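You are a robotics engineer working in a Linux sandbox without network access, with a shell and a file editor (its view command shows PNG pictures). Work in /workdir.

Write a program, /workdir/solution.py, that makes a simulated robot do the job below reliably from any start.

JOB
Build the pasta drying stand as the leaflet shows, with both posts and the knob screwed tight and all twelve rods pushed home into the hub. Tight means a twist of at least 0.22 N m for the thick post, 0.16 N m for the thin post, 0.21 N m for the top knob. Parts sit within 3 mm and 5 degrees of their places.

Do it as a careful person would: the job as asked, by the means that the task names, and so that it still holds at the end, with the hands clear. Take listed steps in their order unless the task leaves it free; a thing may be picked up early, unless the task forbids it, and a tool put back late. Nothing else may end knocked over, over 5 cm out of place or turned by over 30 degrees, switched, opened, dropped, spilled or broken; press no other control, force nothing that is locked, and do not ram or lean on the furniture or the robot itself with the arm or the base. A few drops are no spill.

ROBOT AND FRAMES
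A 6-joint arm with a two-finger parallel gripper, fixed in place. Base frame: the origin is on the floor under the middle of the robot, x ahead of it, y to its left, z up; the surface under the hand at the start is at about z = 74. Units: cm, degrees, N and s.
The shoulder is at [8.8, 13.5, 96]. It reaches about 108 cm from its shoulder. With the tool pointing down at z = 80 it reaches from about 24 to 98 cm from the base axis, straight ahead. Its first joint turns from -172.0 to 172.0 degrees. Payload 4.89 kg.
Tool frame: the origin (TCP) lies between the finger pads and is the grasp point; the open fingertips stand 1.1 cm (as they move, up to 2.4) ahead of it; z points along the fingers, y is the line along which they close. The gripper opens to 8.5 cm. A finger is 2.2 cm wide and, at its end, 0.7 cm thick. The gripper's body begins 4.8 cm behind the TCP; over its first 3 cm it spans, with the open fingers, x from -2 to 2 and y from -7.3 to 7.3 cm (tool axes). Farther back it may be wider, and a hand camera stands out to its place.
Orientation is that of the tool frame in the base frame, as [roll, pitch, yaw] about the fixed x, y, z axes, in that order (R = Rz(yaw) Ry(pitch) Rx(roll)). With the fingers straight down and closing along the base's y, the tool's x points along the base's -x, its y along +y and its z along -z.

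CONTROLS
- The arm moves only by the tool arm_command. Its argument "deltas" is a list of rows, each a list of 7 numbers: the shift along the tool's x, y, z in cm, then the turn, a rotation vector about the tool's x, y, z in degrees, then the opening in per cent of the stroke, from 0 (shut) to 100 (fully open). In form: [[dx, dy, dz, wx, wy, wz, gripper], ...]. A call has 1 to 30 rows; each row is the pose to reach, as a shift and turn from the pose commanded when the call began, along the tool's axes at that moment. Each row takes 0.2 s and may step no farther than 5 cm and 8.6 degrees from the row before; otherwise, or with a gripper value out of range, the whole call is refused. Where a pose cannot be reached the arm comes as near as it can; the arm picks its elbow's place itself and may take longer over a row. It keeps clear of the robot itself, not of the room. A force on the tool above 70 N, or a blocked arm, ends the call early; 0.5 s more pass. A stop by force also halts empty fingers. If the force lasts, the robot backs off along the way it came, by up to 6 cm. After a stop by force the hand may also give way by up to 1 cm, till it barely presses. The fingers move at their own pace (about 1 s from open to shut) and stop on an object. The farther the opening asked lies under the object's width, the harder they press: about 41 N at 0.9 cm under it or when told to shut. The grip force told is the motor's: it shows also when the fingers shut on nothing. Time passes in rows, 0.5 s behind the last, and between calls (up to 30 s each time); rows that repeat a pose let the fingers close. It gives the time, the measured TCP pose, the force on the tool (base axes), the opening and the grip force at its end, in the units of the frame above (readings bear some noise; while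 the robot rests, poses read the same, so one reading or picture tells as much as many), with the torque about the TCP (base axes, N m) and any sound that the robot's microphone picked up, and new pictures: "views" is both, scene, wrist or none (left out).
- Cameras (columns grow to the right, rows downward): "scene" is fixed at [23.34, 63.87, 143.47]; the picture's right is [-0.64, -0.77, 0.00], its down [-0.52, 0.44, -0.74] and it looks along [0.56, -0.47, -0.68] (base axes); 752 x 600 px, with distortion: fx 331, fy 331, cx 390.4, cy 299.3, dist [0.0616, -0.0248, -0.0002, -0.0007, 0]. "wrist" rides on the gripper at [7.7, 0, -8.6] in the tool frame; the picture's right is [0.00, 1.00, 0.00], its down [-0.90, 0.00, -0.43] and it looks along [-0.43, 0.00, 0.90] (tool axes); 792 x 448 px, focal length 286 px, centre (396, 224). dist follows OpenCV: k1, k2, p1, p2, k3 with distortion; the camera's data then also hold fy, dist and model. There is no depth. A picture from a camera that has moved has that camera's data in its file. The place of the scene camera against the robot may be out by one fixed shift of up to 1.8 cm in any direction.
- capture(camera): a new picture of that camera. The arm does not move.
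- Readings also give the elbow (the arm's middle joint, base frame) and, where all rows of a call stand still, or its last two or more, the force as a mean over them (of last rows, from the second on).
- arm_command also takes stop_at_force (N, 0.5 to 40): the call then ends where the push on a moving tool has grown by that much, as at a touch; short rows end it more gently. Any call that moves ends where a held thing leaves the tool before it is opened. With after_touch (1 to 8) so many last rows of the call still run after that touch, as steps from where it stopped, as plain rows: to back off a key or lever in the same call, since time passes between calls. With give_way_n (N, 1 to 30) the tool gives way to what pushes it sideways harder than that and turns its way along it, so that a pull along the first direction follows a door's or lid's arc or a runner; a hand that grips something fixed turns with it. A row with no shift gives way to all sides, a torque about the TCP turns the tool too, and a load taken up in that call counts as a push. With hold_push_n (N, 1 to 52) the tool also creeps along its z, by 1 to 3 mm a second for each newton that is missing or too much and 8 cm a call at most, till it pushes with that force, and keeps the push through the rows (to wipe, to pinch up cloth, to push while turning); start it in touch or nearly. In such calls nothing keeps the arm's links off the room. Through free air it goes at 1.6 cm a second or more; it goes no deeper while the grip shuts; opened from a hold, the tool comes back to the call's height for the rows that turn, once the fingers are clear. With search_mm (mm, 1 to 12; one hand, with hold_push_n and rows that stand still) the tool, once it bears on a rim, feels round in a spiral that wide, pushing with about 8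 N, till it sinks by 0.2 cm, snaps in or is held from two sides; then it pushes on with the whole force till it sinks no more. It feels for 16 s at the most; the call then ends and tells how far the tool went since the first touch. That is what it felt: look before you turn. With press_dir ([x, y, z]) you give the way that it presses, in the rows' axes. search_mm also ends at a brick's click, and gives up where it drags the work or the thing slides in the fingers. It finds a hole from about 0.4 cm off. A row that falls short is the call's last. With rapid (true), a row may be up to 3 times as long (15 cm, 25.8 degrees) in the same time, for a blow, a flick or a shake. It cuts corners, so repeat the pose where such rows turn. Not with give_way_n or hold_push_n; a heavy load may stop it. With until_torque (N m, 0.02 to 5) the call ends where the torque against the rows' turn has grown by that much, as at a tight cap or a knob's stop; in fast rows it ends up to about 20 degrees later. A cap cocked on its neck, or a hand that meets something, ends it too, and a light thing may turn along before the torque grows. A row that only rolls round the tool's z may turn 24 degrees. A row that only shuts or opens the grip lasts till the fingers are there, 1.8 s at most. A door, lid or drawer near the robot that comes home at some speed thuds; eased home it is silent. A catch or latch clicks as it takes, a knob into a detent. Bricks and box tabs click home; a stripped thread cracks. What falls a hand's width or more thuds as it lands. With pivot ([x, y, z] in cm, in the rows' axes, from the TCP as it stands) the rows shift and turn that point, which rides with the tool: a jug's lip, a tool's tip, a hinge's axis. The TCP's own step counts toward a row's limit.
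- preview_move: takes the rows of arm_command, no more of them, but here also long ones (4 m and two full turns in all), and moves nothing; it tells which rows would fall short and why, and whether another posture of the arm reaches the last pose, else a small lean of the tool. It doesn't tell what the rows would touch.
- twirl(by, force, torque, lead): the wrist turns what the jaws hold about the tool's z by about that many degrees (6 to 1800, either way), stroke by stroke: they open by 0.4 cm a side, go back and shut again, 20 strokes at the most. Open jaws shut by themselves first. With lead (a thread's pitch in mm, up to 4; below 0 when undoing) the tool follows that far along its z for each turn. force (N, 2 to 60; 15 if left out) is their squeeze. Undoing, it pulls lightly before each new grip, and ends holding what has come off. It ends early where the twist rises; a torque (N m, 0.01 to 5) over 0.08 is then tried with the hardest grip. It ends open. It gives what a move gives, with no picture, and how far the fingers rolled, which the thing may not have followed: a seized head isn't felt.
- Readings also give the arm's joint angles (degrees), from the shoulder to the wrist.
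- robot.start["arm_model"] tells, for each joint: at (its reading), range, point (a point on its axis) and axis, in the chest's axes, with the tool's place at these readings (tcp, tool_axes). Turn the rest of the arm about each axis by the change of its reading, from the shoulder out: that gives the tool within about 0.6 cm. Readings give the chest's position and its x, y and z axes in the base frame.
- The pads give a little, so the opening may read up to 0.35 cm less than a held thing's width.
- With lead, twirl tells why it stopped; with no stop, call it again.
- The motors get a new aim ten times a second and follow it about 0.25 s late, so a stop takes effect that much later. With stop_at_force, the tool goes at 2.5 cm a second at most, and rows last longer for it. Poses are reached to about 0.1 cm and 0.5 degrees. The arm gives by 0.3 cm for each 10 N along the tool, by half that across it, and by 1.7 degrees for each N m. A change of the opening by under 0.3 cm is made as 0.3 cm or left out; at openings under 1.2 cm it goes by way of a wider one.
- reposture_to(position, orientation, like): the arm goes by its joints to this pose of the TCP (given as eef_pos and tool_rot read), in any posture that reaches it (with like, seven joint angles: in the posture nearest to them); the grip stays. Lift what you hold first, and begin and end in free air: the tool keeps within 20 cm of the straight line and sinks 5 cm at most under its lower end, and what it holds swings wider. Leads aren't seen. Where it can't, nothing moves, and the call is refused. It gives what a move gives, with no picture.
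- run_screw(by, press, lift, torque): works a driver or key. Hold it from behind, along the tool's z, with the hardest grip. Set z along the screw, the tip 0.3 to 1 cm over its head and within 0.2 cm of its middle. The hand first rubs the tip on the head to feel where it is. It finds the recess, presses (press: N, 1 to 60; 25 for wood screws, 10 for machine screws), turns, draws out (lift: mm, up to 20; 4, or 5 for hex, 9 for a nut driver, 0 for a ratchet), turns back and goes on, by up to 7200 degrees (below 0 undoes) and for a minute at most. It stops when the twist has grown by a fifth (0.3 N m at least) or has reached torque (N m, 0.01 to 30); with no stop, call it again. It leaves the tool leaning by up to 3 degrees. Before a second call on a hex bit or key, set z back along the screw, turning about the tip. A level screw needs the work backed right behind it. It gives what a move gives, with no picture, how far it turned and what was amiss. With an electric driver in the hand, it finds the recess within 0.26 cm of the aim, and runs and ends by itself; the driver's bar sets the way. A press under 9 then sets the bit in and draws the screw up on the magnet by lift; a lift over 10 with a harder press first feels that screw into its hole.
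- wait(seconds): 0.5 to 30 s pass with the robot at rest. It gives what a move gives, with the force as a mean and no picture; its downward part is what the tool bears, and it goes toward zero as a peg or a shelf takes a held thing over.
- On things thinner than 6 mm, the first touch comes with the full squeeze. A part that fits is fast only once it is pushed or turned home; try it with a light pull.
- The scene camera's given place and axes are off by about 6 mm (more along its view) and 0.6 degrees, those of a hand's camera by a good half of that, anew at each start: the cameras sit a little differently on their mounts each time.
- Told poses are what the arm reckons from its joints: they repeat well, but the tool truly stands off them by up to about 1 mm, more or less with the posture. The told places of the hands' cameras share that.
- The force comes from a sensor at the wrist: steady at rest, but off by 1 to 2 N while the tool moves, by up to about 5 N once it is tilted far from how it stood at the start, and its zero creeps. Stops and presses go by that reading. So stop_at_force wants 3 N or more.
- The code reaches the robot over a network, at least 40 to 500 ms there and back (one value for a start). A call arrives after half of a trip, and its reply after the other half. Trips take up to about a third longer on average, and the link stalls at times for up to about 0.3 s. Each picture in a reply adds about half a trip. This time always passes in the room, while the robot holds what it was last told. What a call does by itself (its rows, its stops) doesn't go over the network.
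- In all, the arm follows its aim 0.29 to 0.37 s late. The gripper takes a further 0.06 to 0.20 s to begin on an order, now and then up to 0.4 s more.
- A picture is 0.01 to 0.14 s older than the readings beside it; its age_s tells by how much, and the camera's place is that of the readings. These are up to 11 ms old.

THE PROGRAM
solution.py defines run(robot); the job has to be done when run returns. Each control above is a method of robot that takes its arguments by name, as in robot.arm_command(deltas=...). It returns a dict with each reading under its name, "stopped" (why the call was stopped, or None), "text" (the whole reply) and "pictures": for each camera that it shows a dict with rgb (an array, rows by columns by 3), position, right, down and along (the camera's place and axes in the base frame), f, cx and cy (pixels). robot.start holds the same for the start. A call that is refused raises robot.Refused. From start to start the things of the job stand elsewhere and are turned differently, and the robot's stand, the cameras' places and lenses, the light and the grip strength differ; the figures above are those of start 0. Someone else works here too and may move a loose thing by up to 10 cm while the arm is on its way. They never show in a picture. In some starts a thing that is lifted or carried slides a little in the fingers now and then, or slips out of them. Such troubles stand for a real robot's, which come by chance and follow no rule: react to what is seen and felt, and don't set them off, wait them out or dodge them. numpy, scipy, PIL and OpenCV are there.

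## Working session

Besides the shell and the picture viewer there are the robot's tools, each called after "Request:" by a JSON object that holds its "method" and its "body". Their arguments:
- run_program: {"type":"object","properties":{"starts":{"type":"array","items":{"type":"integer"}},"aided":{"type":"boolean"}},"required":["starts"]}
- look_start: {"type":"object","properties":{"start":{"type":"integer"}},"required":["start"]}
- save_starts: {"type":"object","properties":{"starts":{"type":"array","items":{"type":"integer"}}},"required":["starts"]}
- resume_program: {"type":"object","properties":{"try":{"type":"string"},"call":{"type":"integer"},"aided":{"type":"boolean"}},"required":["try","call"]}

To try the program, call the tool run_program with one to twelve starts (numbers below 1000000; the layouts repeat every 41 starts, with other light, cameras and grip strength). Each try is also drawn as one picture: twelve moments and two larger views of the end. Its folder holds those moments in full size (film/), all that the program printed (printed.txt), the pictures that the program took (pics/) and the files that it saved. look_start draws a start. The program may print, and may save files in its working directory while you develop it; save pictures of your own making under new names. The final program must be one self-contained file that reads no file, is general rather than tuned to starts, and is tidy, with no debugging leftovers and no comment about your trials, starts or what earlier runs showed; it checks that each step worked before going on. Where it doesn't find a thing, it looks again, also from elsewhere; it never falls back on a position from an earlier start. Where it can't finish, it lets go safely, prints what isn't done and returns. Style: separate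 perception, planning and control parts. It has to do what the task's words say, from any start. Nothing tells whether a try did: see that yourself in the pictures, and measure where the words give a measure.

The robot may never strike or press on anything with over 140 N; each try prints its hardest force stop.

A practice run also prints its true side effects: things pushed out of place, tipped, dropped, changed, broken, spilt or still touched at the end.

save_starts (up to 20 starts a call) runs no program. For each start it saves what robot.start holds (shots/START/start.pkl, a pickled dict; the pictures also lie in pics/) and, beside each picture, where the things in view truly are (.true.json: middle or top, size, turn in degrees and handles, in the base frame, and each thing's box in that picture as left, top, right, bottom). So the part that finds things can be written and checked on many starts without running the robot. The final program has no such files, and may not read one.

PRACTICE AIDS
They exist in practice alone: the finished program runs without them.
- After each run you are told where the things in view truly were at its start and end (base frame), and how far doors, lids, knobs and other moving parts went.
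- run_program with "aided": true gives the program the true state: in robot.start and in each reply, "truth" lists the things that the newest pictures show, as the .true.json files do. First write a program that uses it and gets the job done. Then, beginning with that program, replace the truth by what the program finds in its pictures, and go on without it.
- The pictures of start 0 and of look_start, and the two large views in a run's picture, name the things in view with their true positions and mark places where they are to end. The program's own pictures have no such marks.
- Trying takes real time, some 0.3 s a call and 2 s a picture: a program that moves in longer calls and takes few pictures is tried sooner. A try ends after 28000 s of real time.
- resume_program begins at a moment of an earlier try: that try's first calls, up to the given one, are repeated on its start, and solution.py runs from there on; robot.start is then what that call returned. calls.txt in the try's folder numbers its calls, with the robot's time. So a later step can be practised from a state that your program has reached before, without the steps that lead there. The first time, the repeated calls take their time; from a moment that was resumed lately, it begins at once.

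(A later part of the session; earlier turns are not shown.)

```bash
cd /workdir; ls; ls runs | tail -30; wc -l src/*.py; cat build.sh; cat drop.sh
```

```text
__pycache__
build.sh
dev
drop.sh
pics
runs
shots
solution.py
src
start0
035_start28
035_start35
035_start37
035_start38
035_start39
035_start8
036_start2
036_start20
036_start28
037_start2
038_start41
038_start42
038_start43
038_start44
038_start45
038_start47
038_start49
038_start60
038_start61
038_start62
038_start71
038_start73
039_start10
039_start12
039_start14
039_start18
039_start23
039_start5
039_start7
039_start9
  149 src/00_head.py
  154 src/10_parts.py
  483 src/20_perception.py
  377 src/30_planning.py
  140 src/40_control.py
  724 src/50_job.py
 2027 total
#!/bin/bash
cd /workdir; cat src/[0-9]*.py > solution.py
if [ "$1" != final ]; then cat dev/hook.py >> solution.py; echo "_STOP='$1'" >> solution.py; fi
python3 -m py_compile solution.py
#!/bin/bash
cd /workdir; ./build.sh all; cat dev/drop.py >> solution.py; echo "_PARTS='$1'; _ROUNDS=($2); _LAST=$3" >> solution.py; python3 -m py_compile solution.py
```

```bash
cd /workdir; cat src/00_head.py src/10_parts.py
```

```text
"""Builds the pasta drying stand with one arm and its wrist camera.

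Sections: geometry, parts, perception, planning, control, job.
Units are cm, degrees, N and N m; places are in the robot's base frame.
"""
from copy import copy
from dataclasses import dataclass, replace
from functools import partial
from itertools import product

import cv2
import numpy as np
from scipy.ndimage import gaussian_filter1d, map_coordinates
from scipy.spatial import KDTree
from scipy.spatial.transform import Rotation

# =============================================================================
# Geometry
# =============================================================================

X, Y, Z = np.eye(3)
norm = np.linalg.norm


def unit(v):
    return v / np.maximum(norm(v, axis=-1, keepdims=True), 1e-9)


def dot(a, b):
    return np.sum(a * b, axis=-1)


def flat(v):
    """The horizontal part of a vector."""
    return v * [1, 1, 0]


def heading(degrees):
    """Horizontal unit vectors at the given azimuths."""
    a = np.radians(degrees)
    return np.stack([np.cos(a), np.sin(a), np.zeros_like(a)], axis=-1)


def azimuth(v):
    return np.degrees(np.arctan2(v[..., 1], v[..., 0]))


def wrap(degrees):
    return (degrees + 180) % 360 - 180


def angle(a, b):
    return np.degrees(np.arccos(np.clip(dot(unit(a), unit(b)), -1, 1)))


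def turn(vector):
    """Rotation matrix of a rotation vector in degrees."""
    return Rotation.from_rotvec(np.asarray(vector, float), degrees=True).as_matrix()


def turn_vector(matrix):
    return Rotation.from_matrix(matrix).as_rotvec(degrees=True)


def swing(a, b):
    """The smallest rotation that takes direction a to direction b."""
    return turn(unit(np.cross(a, b)) * angle(a, b))


def across(axis):
    """Two unit vectors at right angles to an axis and to each other."""
    u = unit(np.cross(axis, np.where(abs(axis[..., 2:]) < 0.9, Z, X)))
    return u, np.cross(axis, u)


@dataclass(frozen=True, eq=False)
class Pose:
    p: np.ndarray
    R: np.ndarray

    def __matmul__(self, other):
        return Pose(self.world(other.p), self.R @ other.R)

    def world(self, points):
        return points @ self.R.T + self.p

    def local(self, points):
        return (points - self.p) @ self.R

    def inverse(self):
        return Pose(-self.p @ self.R, self.R.T)

    def shifted(self, by):
        return Pose(self.p + by, self.R)


def small_motion(x):
    """The pose of a shift and a rotation vector."""
    return Pose(x[:3], turn(x[3:]))


def pointing_down(yaw, lean=0.0):
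    """Tool orientation whose -x heads along yaw, the fingers leaning that way by lean."""
    return turn(Z * yaw) @ turn(-Y * lean) @ np.diag([-1.0, 1.0, -1.0])


@dataclass(frozen=True, eq=False)
class Solid:
    """A box, or a cylinder about its own z, given by its middle and half sizes."""
    pose: Pose
    half: np.ndarray
    round: bool = False
    bore: float = 0.0     # the inner radius of a ring

    def coordinates(self, points):
        """The x, y and z of points in the solid's frame, along the first axis."""
        return np.tensordot(self.pose.R, points - self.pose.p, (0, -1))

    def distance(self, points):
        x, y, z = abs(self.coordinates(points))
        spans = (np.sqrt(x * x + y * y), z) if self.round else (x, y, z)
        q = np.array([span - half for span, half in zip(spans, self.half[-len(spans):])])
        if self.bore:
            q[0] = np.maximum(q[0], self.bore - spans[0])
        return np.sqrt(np.sum(np.maximum(q, 0) ** 2, axis=0)) + np.minimum(q.max(axis=0), 0)

    def hides(self, eye, points):
        """Whether the line of sight from the eye to each of a list of points passes through the solid."""
        start, half = self.coordinates(eye)[:, None], self.half[:, None] - 0.04
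        way = self.coordinates(points) - start + 1e-9
        middle, span = -start / way, abs(half / way)
        enter, leave = (middle - span).max(axis=0), (middle + span).min(axis=0)
        if self.round:
            a, b = way[0] ** 2 + way[1] ** 2, way[0] * start[0] + way[1] * start[1]
            root = np.sqrt(np.maximum(b * b - a * (start[0] ** 2 + start[1] ** 2 - half[0] ** 2), 0))
            enter, leave = np.maximum(enter, (-b - root) / a), np.minimum(leave, (root - b) / a)
        return np.maximum(enter, 0) < np.minimum(leave, 1)


def box(frame, x, y, z):
    """A box spanning the given ranges in a frame."""
    spans = np.array([x, y, z], float)
    return Solid(Pose(frame.world(spans.mean(axis=1)), frame.R), abs(np.diff(spans)[:, 0]) / 2)


def upright(place, yaw=0.0):
    return Pose(np.asarray(place, float), turn(Z * yaw))


# =============================================================================
# Parts
# =============================================================================

TABLE = 74.0
TABLE_SIZE = (72.0, 130.0)
STUD_RADIUS = 0.4
PITCH = 0.125
RODS = 12


@dataclass(frozen=True, eq=False)
class Part:
    """A turned part. Heights count from its bottom face along its axis."""
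    name: str
    colour: str
    lumps: tuple          # convex profiles of (height, radius), the main body first
    seat: float = 0.0     # where the next part rests on it
    stud: float = 0.0     # where its stud ends
    hole: tuple = ()      # (height, radius) of a bore seen from above
    twist: float = 0.0    # the torque at which it counts as tight
    thread: float = 0.0   # how far it sinks as it is screwed down
    count: int = 1

    @property
    def length(self):
        return self.lumps[0][-1][0]

    @property
    def radius(self):
        return max(r for _, r in self.lumps[0])


FOOT = Part("marble foot", "white", (((0, 9.5), (2.0, 9.5), (2.2, 9.3)),), seat=2.2, stud=4.4)
DISH = Part("flour dish", "blue", (((0, 6.95), (2.4, 7.47)),), seat=0.4, hole=(0.4, 0.46))
THICK = Part("thick post", "walnut", (((0, 1.8), (9.0, 1.8)),), seat=9.0, stud=10.8, twist=0.22, thread=0.5)
THIN = Part("thin post", "wood", (((0, 1.4), (8.5, 1.4)),), seat=8.5, stud=14.7, twist=0.16, thread=0.5)
HUB = Part("rod hub", "wood", (((0, 4.93), (2.4, 4.93)), ((2.4, 2.0), (3.6, 2.0))),
           seat=3.6, hole=(3.6, 0.45))
COLLAR = Part("brass collar", "brass", (((0, 1.4), (1.0, 1.4)),), seat=1.0)
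KNOB = Part("top knob", "red", (((0, 1.57), (2.4, 1.63), (2.75, 1.53), (3.05, 1.22), (3.3, 0.7), (3.4, 0.1)),),
            twist=0.21, thread=0.75)
ROD = Part("drying rod", "beige", (((0, 0.5), (15.0, 0.5)),), count=RODS)
STACK = (FOOT, DISH, THICK, THIN, HUB, COLLAR, KNOB)

DISH_SLOPE = 12.5        # of its wall, from upright
DISH_INSIDE = 6.6        # its inner radius
ROD_FACET = 22.5         # a rod that is rolled by other than whole facets settles askew in its hole
REST_HEIGHT = 2.1        # a rod's axis over the table while it lies in its rest
REST_DEPTH = 1.5         # and over the rest's bottom
HOLE_HEIGHT = 1.2        # the hub's side holes over its bottom face
HOLE_BOTTOM = 2.6        # their inner ends from the hub's axis
HOLE_RADIUS = 0.57
HOLE_DEPTH = HUB.radius - HOLE_BOTTOM
PADS = Pose(Z * 1.3, np.eye(3))     # where the pads bear on a part, in the tool frame
LEAFLET_WIDTH, LEAFLET_SLANT, LEAFLET_LEAN, LEAFLET_DEPTH = 42.0, 30.6, 30.0, 19.3


def level(part):
    """The height of a part's bottom face in the finished stand."""
    return TABLE + sum(p.seat for p in STACK[:STACK.index(part)])


def stud_end(part):
    """The height of the stud's end over which a part goes."""
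    return max(level(below) + below.stud for below in STACK[:STACK.index(part)])


@dataclass(frozen=True, eq=False)
class Thing:
    """A part at a place: the middle of its bottom face and the direction of its axis."""
    part: Part
    base: np.ndarray
    axis: np.ndarray

    @staticmethod
    def about(part, centre, axis):
        return Thing(part, centre - axis * part.length / 2, axis)

    @property
    def centre(self):
        return self.at(self.part.length / 2)

    @property
    def frame(self):
        return Pose(self.base, np.column_stack([*across(self.axis), self.axis]))

    @property
    def lying(self):
        return abs(self.axis[2]) < 0.6

    def at(self, height):
        return self.base + self.axis * height

    def moved(self, pose):
        return Thing(self.part, pose.world(self.base), pose.R @ self.axis)

    def slid(self, by):
        return replace(self, base=self.at(by))

    def reversed(self):
        return Thing.about(self.part, self.centre, -self.axis)

    def apart(self, other):
        """The greater of the distances between the two things' ends."""
        return max(norm(self.at(h) - other.at(h)) for h in (0, self.part.length))

    def shell(self):
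        """Points spread over the surface."""
        circle = heading(np.arange(0, 360, 15 if self.part.radius > 3 else 60))
        return np.vstack([s.pose.world(circle * s.half[0] + Z * h) for s in self.solids()
                          for h in np.linspace(-s.half[2], s.half[2], int(s.half[2]) + 2)])

    def solids(self):
        spans = [(lump[0][0], lump[-1][0], max(r for _, r in lump)) for lump in self.part.lumps]
        if self.part.stud:
            spans.append((self.part.length, self.part.stud, STUD_RADIUS))
        R = self.frame.R
        return [Solid(Pose(self.at((low + high) / 2), R), np.array([r, r, (high - low) / 2]), True)
                for low, high, r in spans]


def solids_of(things):
    return [solid for thing in things for solid in thing.solids()]


def obstacles_of(things):
    """The solids of things, with the dish's inside left free."""
    return [replace(solid, bore=DISH_INSIDE * (thing.part is DISH)) for thing in things for solid in thing.solids()]


def fingertip(opening):
    """How far the fingertips stand ahead of the TCP."""
    return 2.4 - 1.3 * (opening / 8.5) ** 2.5


def finger_boxes(opening):
    """Spans (x, y, z) in the tool frame of the pads, the fingers' backs and their links."""
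    y, tip = opening / 2, fingertip(opening)
    side = [((-1.12, 1.12), (y, y + 0.75), (tip - 3.9, tip)),
            ((-1.12, 1.12), (y + 0.6, y + 1.5), (tip - 5.0, tip - 1.9)),
            ((-1.6, 1.6), (y + 0.1, min(y + 4.7, 7.3)), (tip - 8.5, tip - 4.6))]
    return side + [(x, (-far, -near), z) for x, (near, far), z in side]


def leaflet_solids(frame):
    """The sheet and its back leg; the frame lies on the sheet's lower edge, x pointing back."""
    width = (-LEAFLET_WIDTH / 2, LEAFLET_WIDTH / 2)
    sheet = frame @ Pose(np.zeros(3), turn(Y * LEAFLET_LEAN))
    ridge = frame.local(sheet.world(Z * LEAFLET_SLANT))
    return [box(sheet, (0, 3), width, (0, LEAFLET_SLANT - 0.5)),
            box(frame, (ridge[0] - 0.5, LEAFLET_DEPTH), width, (0, ridge[2]))]
```

```bash
cd /workdir; cat src/20_perception.py
```

```text
# =============================================================================
# Perception
# =============================================================================

# Takes log RGB to tones: log brightness, log red/green and log blue/green.
MIX = np.array([[1 / 3, 1, 0], [1 / 3, -1, -1], [1 / 3, 0, 1]], np.float32)
# Mean and spread of each colour's tones, against those of the table top.
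COLOURS = {
    "table": ((-0.10, 0.00, 0.00), (0.22, 0.03, 0.04)),
    "white": ((0.45, 0.035, -0.01), (0.16, 0.03, 0.04)),
    "dark": ((-1.00, 0.04, -0.02), (0.30, 0.06, 0.06)),
    "tile": ((0.00, 0.26, -0.11), (0.30, 0.05, 0.04)),
    "blue": ((-0.30, -0.27, 0.44), (0.35, 0.10, 0.13)),
    "red": ((-0.35, 0.80, -0.07), (0.40, 0.20, 0.08)),
    "brass": ((-0.30, 0.26, -0.62), (0.50, 0.08, 0.15)),
    "wood": ((-0.35, 0.32, -0.32), (0.35, 0.06, 0.08)),
    "beige": ((0.18, 0.16, -0.23), (0.24, 0.035, 0.055)),
}
# The thick post's dark wood takes in the other browns, as its sheen and shade do.
WALNUT = ((-0.85, 0.32, -0.17), (0.45, 0.08, 0.13))

# How far a thing may be from where it is expected: shifts in cm, then turns in degrees.
ON_TABLE = np.array([3, 3, 0.02, 0.1, 0.1, 20])
ON_STUD = np.array([0.3, 0.3, 0.5, 0.3, 0.3, 0.3])
ANYHOW = np.array([3, 3, 1, 10, 10, 20])
IN_HOLE = np.array([0.1, 0.1, 1, 3, 3, 0.1])
IN_FINGERS = np.array([0.5, 0.03, 0.5, 0.3, 2, 0.3])
IN_PINCH = np.array([1, 0.3, 1, 3, 10, 5])
MOUNT_SLACK = np.array([0.4, 0.4, 0.6, 0.4, 0.4, 0.4])


def sample(image, pixels):
    return map_coordinates(image, [pixels[..., 1], pixels[..., 0]], np.float32, order=1, mode="nearest")


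def tones_of(rgb):
    return np.log(rgb + 6) @ MIX


def colour_shares(tones):
    """For each colour, an image of the belief, from 0 to 255, that a pixel has it."""
    def weight(mean, spread):
        distance = (((tones - np.float32(mean)) / np.float32(spread)) ** 2).sum(axis=2)
        return (1 + distance / 8) ** -5.5 / float(np.prod(spread))

    weights, walnut = {name: weight(*model) for name, model in COLOURS.items()}, weight(*WALNUT)
    total = sum(weights.values())
    shares = {name: w / total for name, w in weights.items()}
    shares["walnut"] = (walnut + weights["wood"] + weights["tile"]) / (walnut + total)
    return {name: (255 * share).astype(np.uint8) for name, share in shares.items()}


class Camera:
    """What all wrist pictures share: the mount's error and the light's colour on the table."""

    def __init__(self):
        self.error = np.zeros(6)
        self.tint = None

    def table_colour(self, tones):
        """The table's tone in one picture, taken from its smooth, grey areas."""
        smooth = cv2.GaussianBlur(tones[..., 0], (0, 0), 1.5)
        rough = cv2.blur(abs(cv2.Laplacian(smooth, -1)), (15, 15))
        calm = tones[:250:2, ::2][rough[:250:2, ::2] < 0.008]
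        tint = np.zeros(2) if self.tint is None else self.tint
        grey = calm
        for width in (0.2, 0.08, 0.04) if self.tint is None else (0.04,):
            near = calm[abs(calm[:, 1:] - tint).max(axis=1) < width]
            if len(near) > 500:
                grey, tint = near, np.median(near[:, 1:], axis=0)
        if len(grey) == 0:
            grey = tones.reshape(-1, 3)
        return np.array([np.percentile(grey[:, 0], 45), *(tint if self.tint is None else self.tint)])


class View:
    """One wrist picture, with where it was taken from."""

    def __init__(self, picture, tool, opening, camera):
        self.camera, self.tool = camera, tool
        self.told = Pose(np.array(picture["position"], float),
                         np.column_stack([picture[k] for k in ("right", "down", "along")]))
        self.focal, self.middle = picture["f"], np.array([picture["cx"], picture["cy"]])
        rgb = cv2.GaussianBlur(np.asarray(picture["rgb"], np.float32), (0, 0), 0.7)
        self.size = np.array(rgb.shape[1::-1])
        self.planes = cv2.split(np.rint(rgb).astype(np.uint8))
        tones = tones_of(rgb)
        self.table = camera.table_colour(tones)
        self.shares = colour_shares(tones - np.float32(self.table))
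        self.hand = [box(tool, *spans) for spans in finger_boxes(opening)]
        self.hand.append(box(tool, (-2, 2), (-7.3, 7.3), (-9, -5.4)))

    @property
    def pose(self):
        return self.told @ small_motion(self.camera.error)

    def project(self, points):
        q = self.pose.local(points)
        return self.middle + self.focal * q[..., :2] / np.maximum(q[..., 2:], 0.01)

    def sees(self, points, solids=()):
        (u, v), eye = np.moveaxis(self.project(points), -1, 0), self.pose.p
        seen = (u > 2) & (u < self.size[0] - 3) & (v > 2) & (v < self.size[1] - 3)
        framed = points[seen]
        seen[seen] = ~np.any([solid.hides(eye, framed) for solid in (*self.hand, *solids)], axis=0)
        return seen

    def colour_at(self, colour, points):
        u, v = np.moveaxis(np.clip(np.rint(self.project(points)), 0, self.size - 1).astype(int), -1, 0)
        return self.shares[colour][v, u] / 255

    def rgb_at(self, pixels):
        return np.stack([sample(plane, pixels) for plane in self.planes], axis=-1)

    def brightness_at(self, points):
        return tones_of(self.rgb_at(self.project(points)))[..., 0]

    def signal_at(self, pixels):
        """Brightness and two colour differences, in units of the table's brightness."""
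        return self.rgb_at(pixels) @ (MIX * [1, 1.5, 1.5]) / np.exp(self.table[0])


# ---- finding things by colour and shape -------------------------------------

def grid(middle, reach, step):
    """Points on the table within a distance of a place."""
    ticks = np.arange(-reach, reach + step / 2, step)
    offsets = np.stack([*np.meshgrid(ticks, ticks), np.zeros((len(ticks),) * 2)], axis=-1).reshape(-1, 3)
    return flat(middle) + Z * TABLE + offsets[norm(offsets, axis=1) <= reach]


def colour_seen(views, colour, points, solids=()):
    """The mean belief in a colour at points, over the views that see them; 0 if none does."""
    total, count = np.zeros((2, *points.shape[:-1]))
    for view in views:
        seen = view.sees(points, solids)
        total += seen * view.colour_at(colour, points)
        count += seen
    return total / np.maximum(count, 1)


def contrast(views, colour, probes, solids):
    """How much more of a colour each candidate has just inside its outline than just outside."""
    total = weight = 0
    for view in views:
        inner, outer = probes(view.pose.p)
        seen = view.sees(inner, solids) & view.sees(outer, solids)
        gain = seen * (view.colour_at(colour, inner) - view.colour_at(colour, outer))
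        trust = seen.mean(axis=-1) ** 3
        total = total + trust * gain.sum(axis=-1) / np.maximum(seen.sum(axis=-1), 1)
        weight = weight + trust
    return total / np.maximum(weight, 0.5)


def cylinder_outline(eye, centres, axes, length, radius, sides):
    """Points round the outlines of many cylinders as seen from an eye."""
    sight = centres - eye
    side = unit(np.cross(axes, sight))
    front = np.cross(side, axes) * -np.sign(dot(axes, sight) + 1e-9)[:, None]
    arc = np.radians([30, 70, 110, 150])
    flank = np.linspace(-0.8, 0.8, sides)
    around = np.concatenate([arc, -arc, np.zeros(sides), np.full(sides, np.pi)])[:, None]
    along = np.concatenate([np.ones(4), -np.ones(4), flank, flank])[:, None]
    return (centres[:, None] + axes[:, None] * along * length / 2
            + radius * (side[:, None] * np.cos(around) + front[:, None] * np.sin(around)))


def likeness(views, part, centres, axes, solids=()):
    """How well the pictures show the part at each of many places."""
    gap, sides = np.clip(0.25 * part.radius, 0.3, 0.8), int(part.length / 2) + 1

    def probes(some, eye):
        return [cylinder_outline(eye, centres[some], axes[some], part.length + 2 * grow, part.radius + grow, sides)
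                for grow in (-gap, gap)]

    batches = [slice(i, i + 2000) for i in range(0, len(centres), 2000)]
    return np.concatenate([[], *(contrast(views, part.colour, partial(probes, some), solids) for some in batches)])


def candidates(views, part, area, height, lying, solids=(), most=1):
    """The likeliest places of a part whose middle is at a height over the area."""
    centres = area + Z * height
    probes = heading(np.arange(0, 360, 90)) * 0.85 * part.radius if part.radius > 6 else np.zeros((1, 3))
    centres = centres[colour_seen(views, part.colour, centres[:, None] + probes, solids).mean(axis=1) > 0.3]
    if lying:
        centres, axes = lines_through(centres, part)
    else:
        for sign in (1, -1) if part.radius < 6 else ():
            centres = centres[colour_seen(views, part.colour, centres + sign * 0.4 * part.length * Z, solids) > 0.3]
        axes = np.tile(Z, (len(centres), 1))
    scores, found = likeness(views, part, centres, axes, solids), []
    while len(found) < most and np.any(scores > 0.35):
        best = scores.argmax()
        found.append(Thing.about(part, centres[best], axes[best]))
        scores[found[-1].solids()[0].distance(centres) < 0.4] = 0
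    return found


def lines_through(spots, part):
    """The middles and directions of level lines, as long as a part, that run through the spots."""
    tree, ways = KDTree(spots), heading(np.arange(0, 180, min(15, 50 * part.radius / part.length)))
    centres, axes = np.repeat(spots, len(ways), axis=0), np.tile(ways, (len(spots), 1))
    gaps = np.zeros(len(centres))
    for share in (0.42, -0.42, 0.14, -0.14, 0.28, -0.28, 0.35, -0.35):
        gaps += tree.query(centres + share * part.length * axes, distance_upper_bound=0.4)[0] > 0.4
        centres, axes, gaps = centres[gaps < 2], axes[gaps < 2], gaps[gaps < 2]
    return centres, axes


def find_table(views, near):
    """The frame in the middle of the table top, x pointing away from the robot."""
    ticks = np.arange(-130, 131.0)
    cells = np.stack([*np.meshgrid(ticks, ticks, indexing="ij"), np.zeros((len(ticks),) * 2)], axis=-1)
    middle = flat(near) + Z * TABLE
    top = colour_seen(views, "table", cells + middle).astype(np.float32)
    size, best = np.array(TABLE_SIZE[::-1], int), (-np.inf, None)
    for yaw in azimuth(near) + np.arange(-80, 80, 1.0):
        turned = sample(top, (cells @ turn(Z * yaw).T)[..., 1::-1] - ticks[0])
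        inner, whole, outer = (cv2.boxFilter(turned, -1, tuple(map(int, size + grow)), normalize=False)
                               for grow in (-5, 1, 7))
        score = (whole - inner) - (outer - whole)
        cell = np.unravel_index(score.argmax(), score.shape)
        best = max(best, (score[cell], upright(upright(middle, yaw).world(cells[cell]), yaw)), key=lambda b: b[0])
    return best[1]


def find_leaflet(views, area):
    """The frame on the leaflet's lower edge, or None."""
    slope = np.array([np.sin(np.radians(LEAFLET_LEAN)), 0, np.cos(np.radians(LEAFLET_LEAN))])
    spots = area[colour_seen(views, "white", area + Z * 0.5) > 0.3]
    yaws = np.arange(0, 360, 2.0)
    spots, backs = np.repeat(spots, len(yaws), axis=0), np.tile(heading(yaws), (len(spots), 1))

    def on_sheet(sideways, up):
        return (spots[:, None] + np.cross(Z, backs)[:, None] * np.array(sideways)[:, None]
                + (backs * slope[0] + Z * slope[2])[:, None] * np.array(up)[:, None])

    for sideways, up, colour in ((19, 0.8, "white"), (-19, 0.8, "white"), (0, -2.5, "table")):
        keep = colour_seen(views, colour, on_sheet([sideways], [up])[:, 0]) > 0.3
        spots, backs = spots[keep], backs[keep]
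    if len(spots) == 0:
        return None
    edge, rise = np.linspace(-19, 19, 9), np.linspace(2, LEAFLET_SLANT - 3, 6)

    def border(grow):
        flank = np.full(6, LEAFLET_WIDTH / 2 + grow)
        return on_sheet([*edge, *flank, *-flank], [*np.full(9, -grow), *rise, *rise])

    scores = contrast(views, "white", lambda eye: (border(-0.6), border(0.8)), ())
    best = scores.argmax()
    return upright(spots[best], azimuth(backs[best])) if scores[best] > 0.4 else None


# ---- measuring things by their edges ----------------------------------------

def outline(view, thing):
    """Points on a thing's visible outline and bore, with their outward normals in the picture."""
    frame, solids, pieces = thing.frame, thing.solids(), []
    circle = heading(np.arange(0, 360, 7.5))
    for i, lump in enumerate(thing.part.lumps):
        rings = np.vstack([circle * r + Z * h for h, r in lump])
        pieces.append((rings, 1, solids[:i] + solids[i + 1:len(thing.part.lumps)]))
    if thing.part.hole:
        pieces.append((circle * thing.part.hole[1] + Z * thing.part.hole[0], -1, []))
    points, normals = [np.zeros((0, 3))], [np.zeros((0, 2))]
    for rings, outward, own in pieces:
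        rings = frame.world(rings)
        rings = rings[view.pose.local(rings)[:, 2] > 1]
        if len(rings) < 3:
            continue
        pixels = view.project(rings)
        hull = cv2.convexHull(pixels.astype(np.float32), returnPoints=False)[:, 0]
        hull = np.append(hull, hull[0])
        steps = np.diff(pixels[hull], axis=0)
        run = np.append(0, np.cumsum(norm(steps, axis=1)))
        marks = np.linspace(0, run[-1], int(np.clip(run[-1] / 3, 12, 150)), endpoint=False)
        spots = np.column_stack([np.interp(marks, run, c) for c in rings[hull].T])
        along = unit(steps[np.searchsorted(run, marks, "right") - 1])
        seen = view.sees(spots, own)
        points.append(spots[seen])
        normals.append(outward * along[seen, ::-1] * [1, -1])
    return np.vstack(points), np.vstack(normals)


@dataclass
class Edges:
    """Where a picture shows edges near a thing's outline."""
    points: np.ndarray     # on the outline
    slopes: np.ndarray     # pixels along the normal for each cm that a point moves
    offsets: np.ndarray    # pixels from the outline to the edge
    weights: np.ndarray

    def rows(self, frame):
        """How the outline's offsets change with a small motion in a frame."""
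        twist = np.radians(np.cross(self.points - frame.p, self.slopes))
        return np.hstack([self.slopes @ frame.R, twist @ frame.R])

    @property
    def met(self):
        """Which points of the outline lie on an edge of the right colour."""
        return (abs(self.offsets) < np.maximum(1.2, 0.09 * norm(self.slopes, axis=1))) & (self.weights > 0.25)

    def support(self):
        return self.met.sum() / max(len(self.met), 12)


def find_edges(view, thing, reach, solids=()):
    """Looks across the outline, up to reach cm to either side, for the part's edge."""
    points, normals = outline(view, thing)
    seen = view.sees(points, solids)
    points, normals = points[seen], normals[seen]
    pose, pixels = view.pose, view.project(points)
    scale = view.focal / pose.local(points)[:, 2:]
    slopes = scale * np.column_stack([normals, -dot(normals, pixels - view.middle) / view.focal]) @ pose.R.T
    width = np.maximum(reach * scale, 2.0)
    span = np.ceil(width.max(initial=0)) + 4
    steps = np.arange(-span, span + 0.25, 0.5)
    lines = pixels[:, None] + normals[:, None] * steps[:, None]
    change = 2 * norm(gaussian_filter1d(view.signal_at(lines), 1.4, axis=1, order=1), axis=-1)
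    own = gaussian_filter1d(sample(view.shares[thing.part.colour], lines) / 255, 1.5, axis=1)
    inside, outside = np.roll(own, 5, axis=1), np.roll(own, -5, axis=1)
    merit = np.minimum(change / 0.05, 1) * (0.4 * inside + 0.6 * np.maximum(inside - outside, 0) + 0.05)
    peaks = (change >= np.roll(change, 1, axis=1)) & (change > np.roll(change, -1, axis=1))
    merit *= peaks & (abs(steps) <= width)
    best = np.argmax(merit * np.sqrt(change) * (1 - 0.4 * (steps / width) ** 2), axis=1)
    i, best = np.arange(len(best)), np.clip(best, 1, len(steps) - 2)
    before, peak, after = (change[i, best + k] for k in (-1, 0, 1))
    shift = 0.5 * (after - before) / np.maximum(2 * peak - before - after, 1e-9)
    return Edges(points, slopes, steps[best] + 0.5 * np.clip(shift, -1, 1), merit[i, best])


def agreement(view, thing, solids=()):
    """A thing's support if each way that its outline faces counts alike, a rod's ends as much as its sides."""
    edges = find_edges(view, thing, 0.15, solids)
    ways = unit(edges.slopes)
    shares = 1 / np.maximum((ways @ ways.T > 0.85).sum(axis=1), 5)
    return shares @ edges.met / max(shares.sum(), 1)


def robust_step(rows, offsets, weights, x, slack):
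    """A least-squares step that discounts stray edges and keeps x within its slack."""
    step = np.zeros(len(x))
    for scale in (8, 4, 2, 1, 0.7, 0.5, 0.5):
        w = weights / (1 + ((offsets - rows @ step) / scale) ** 2) / 2
        step = np.linalg.solve((rows.T * w) @ rows + np.diag(slack ** -2.0),
                               (rows.T * w) @ offsets - x / slack ** 2)
    return step


def fit(views, thing, slack, solids=(), frame=None, reach=0.8):
    """Moves a thing, within its slack in a frame, onto the pictures' edges. Gives its support too."""
    frame = frame or upright(thing.centre)
    x = np.zeros(6)
    for narrowing in (1, 0.5, 0.25, 0.15, 0.15):
        moved = thing.moved(frame @ small_motion(x) @ frame.inverse())
        found = [find_edges(view, moved, reach * narrowing, solids) for view in views]
        edges = Edges(*(np.concatenate(c) for c in zip(*(vars(e).values() for e in found))))
        pivot = frame.shifted(frame.R @ x[:3])
        x = x + robust_step(edges.rows(pivot), edges.offsets, edges.weights, x, slack)
    return thing.moved(frame @ small_motion(x) @ frame.inverse()), edges.support()


def fit_loose(view, guess, solids):
    """Fits a part that rests on or over the table, if it lies also farther along its axis. Gives its support too."""
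    fits = [fit([view], guess.slid(by), ON_TABLE, solids) for by in ((0, 1.2, -1.2) if guess.lying else (0,))]
    return max(fits, key=lambda f: agreement(view, f[0], solids))


def fit_mounted(views, place, solids):
    """Fits a part on its stud or in its hole, where it may stand out a little. Gives its support too."""
    slack, frame = IN_HOLE if place.part is ROD else ON_STUD, place.slid(HOLE_DEPTH / 2).frame
    fits = [fit(views, place.slid(by), slack, solids, frame, 0.6) for by in (0, 0.8, 1.6)]
    return max(fits, key=lambda f: f[1])


def calibrate(camera, views, things, solids=()):
    """Finds the camera mount's error from upright things seen in several views; refines them too."""
    slack = np.concatenate([MOUNT_SLACK, np.full(2 * len(things), 5.0)])
    for reach in (1.5, 0.8, 0.4, 0.2, 0.15):
        rows, offsets, weights = [], [], []
        for view, (i, thing) in product(views, enumerate(things)):
            edges = find_edges(view, thing, reach, solids)
            block = np.zeros((len(edges.offsets), len(slack)))
            block[:, :6] = -edges.rows(view.pose)
            block[:, 6 + 2 * i:8 + 2 * i] = edges.slopes[:, :2]
            rows.append(block)
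            offsets.append(edges.offsets)
            weights.append(edges.weights)
        x = np.concatenate([camera.error, np.zeros(2 * len(things))])
        step = robust_step(np.vstack(rows), np.concatenate(offsets), np.concatenate(weights), x, slack)
        camera.error = camera.error + step[:6]
        things = [replace(t, base=t.base + [*d, 0]) for t, d in zip(things, step[6:].reshape(-1, 2))]
    return things


def stud_contrast(views, thing, solids=()):
    """How strongly something stands out where the thing's stud should be."""
    spots = thing.base + thing.axis * np.linspace(thing.part.length + 0.3, thing.part.stud - 0.2, 8)[:, None]
    side, strengths = across(thing.axis)[0], [0.0]
    for view in views:
        seen = spots[view.sees(spots, [*solids, thing.solids()[0]])]
        lines = view.signal_at(view.project(seen[:, None] + side * np.arange(-0.7, 0.8, 0.1)[:, None]))[..., 0]
        strengths.extend(abs(np.diff(lines, 2)).sum(axis=1))
    return np.mean(strengths)


def right_way_round(views, thing, solids=()):
    """Tells the top end of a lying part from its bottom."""
    both = (thing, thing.reversed())
    if thing.part.stud:
        return max(both, key=lambda t: stud_contrast(views, t, solids))
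    if thing.part is KNOB:
        return max((fit(views, t, ON_TABLE, solids, reach=0.5) for t in both), key=lambda f: f[1])[0]
    return thing


def find_parts(views, part, area, solids, most, floors, fallen=False):
    """Looks for loose parts that rest on floors at some heights over the table; fallen ones may be tilted."""
    stances = [(part.length / 2, False)] * (part is not ROD) + [(part.radius, True)] * (part.radius < 2)
    guesses = [guess for floor, (height, lying) in product(floors, stances)
               for guess in candidates(views, part, area, floor + height, lying, solids, most + 1)]
    fits = [fit(views, guess, ON_TABLE, solids) for guess in guesses]
    for guess in guesses * fallen:
        thing, support = fit(views, guess, ANYHOW, solids)
        fits.append((thing, support - 0.06))
    found = []
    for thing, support in sorted(fits, key=lambda f: -f[1]):
        if support > 0.55 and all(other.solids()[0].distance(thing.centre) > 0.4 for other in found):
            found.append(right_way_round(views, thing, solids) if thing.lying else thing)
    return found[:most]


def hole_phase(views, hub, solids=()):
    """The azimuth of one of the hub's side holes, from the dark spots round its rim; or None."""
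    angles, wave = np.arange(0, 360, 0.5), 0
    ways = heading(angles)
    for view in views:
        spots = hub.base + ways * HUB.radius + Z * (HOLE_HEIGHT + np.array([-0.25, 0, 0.25]))[:, None, None]
        tone = view.brightness_at(spots).mean(axis=0)
        tone = tone - gaussian_filter1d(tone, 30, mode="wrap")
        aside = wrap(angles - azimuth(view.pose.p - hub.base))
        window = np.cos(np.radians(2 * aside)) ** 2 * (abs(aside) < 45) * view.sees(spots[1], solids)
        wave -= np.sum(window * tone * np.exp(1j * np.radians(RODS * angles))) / max(window.sum(), 30)
    return np.degrees(np.angle(wave)) / RODS if abs(wave) > 0.1 * len(views) else None


def hole_offset(view, mouth, out):
    """How far to the left of its expected place a hole in the hub's rim is seen; or None."""
    plane = np.array([np.cross(Z, out), Z])
    shifts = np.array(list(product(np.arange(-1.2, 1.21, 0.02), np.arange(-0.3, 0.31, 0.05))))
    rays = heading(np.linspace(-10, 190, 15))[:, :2] @ plane
    inner, outer = (view.brightness_at(mouth + (shifts @ plane)[:, None] + rays * radius)
                    for radius in (HOLE_RADIUS - 0.07, HOLE_RADIUS + 0.07))
    scores = np.sort(outer - inner, axis=1)[:, :10].mean(axis=1)
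    facing = unit(view.pose.p - mouth) @ out > 0.4
    return shifts[scores.argmax(), 0] if facing and scores.max() > 0.25 else None


def fit_held(view, guess, slack=None):
    """Fits a held part, given and returned in the tool frame."""
    if slack is None:
        slack = IN_PINCH if guess.part is DISH else IN_FINGERS
    return fit([view], guess.moved(view.tool), slack, frame=view.tool @ PADS, reach=0.6)[0].moved(view.tool.inverse())


def held_agreement(view, held):
    return agreement(view, held.moved(view.tool))


def refit_held(view, before):
    """Finds a held part again, however it may have slid between the pads; or None."""
    steps = np.arange(-2, 2.1, 0.25)
    slides = [before.moved(view.tool @ PADS @ small_motion(np.array([x, 0, z, 0, tip, 0])) @ PADS.inverse())
              for x, z, tip in product(steps, steps, range(-40, 41, 5))]
    scores = likeness([view], before.part, *np.array([(t.centre, t.axis) for t in slides]).swapaxes(0, 1))
    near, far = fit_held(view, before), fit_held(view, slides[scores.argmax()].moved(view.tool.inverse()))
    seems = far if held_agreement(view, far) > held_agreement(view, near) + 0.15 else near
    if held_agreement(view, seems) < 0.35:
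        return None
    eye, ends = view.tool.local(view.pose.p), [(before.at(h), seems.at(h)) for h in (0, seems.part.length)]
    return seems if any(norm(np.cross(unit(a - eye), b - a)) > 0.12 for a, b in ends) else before
```

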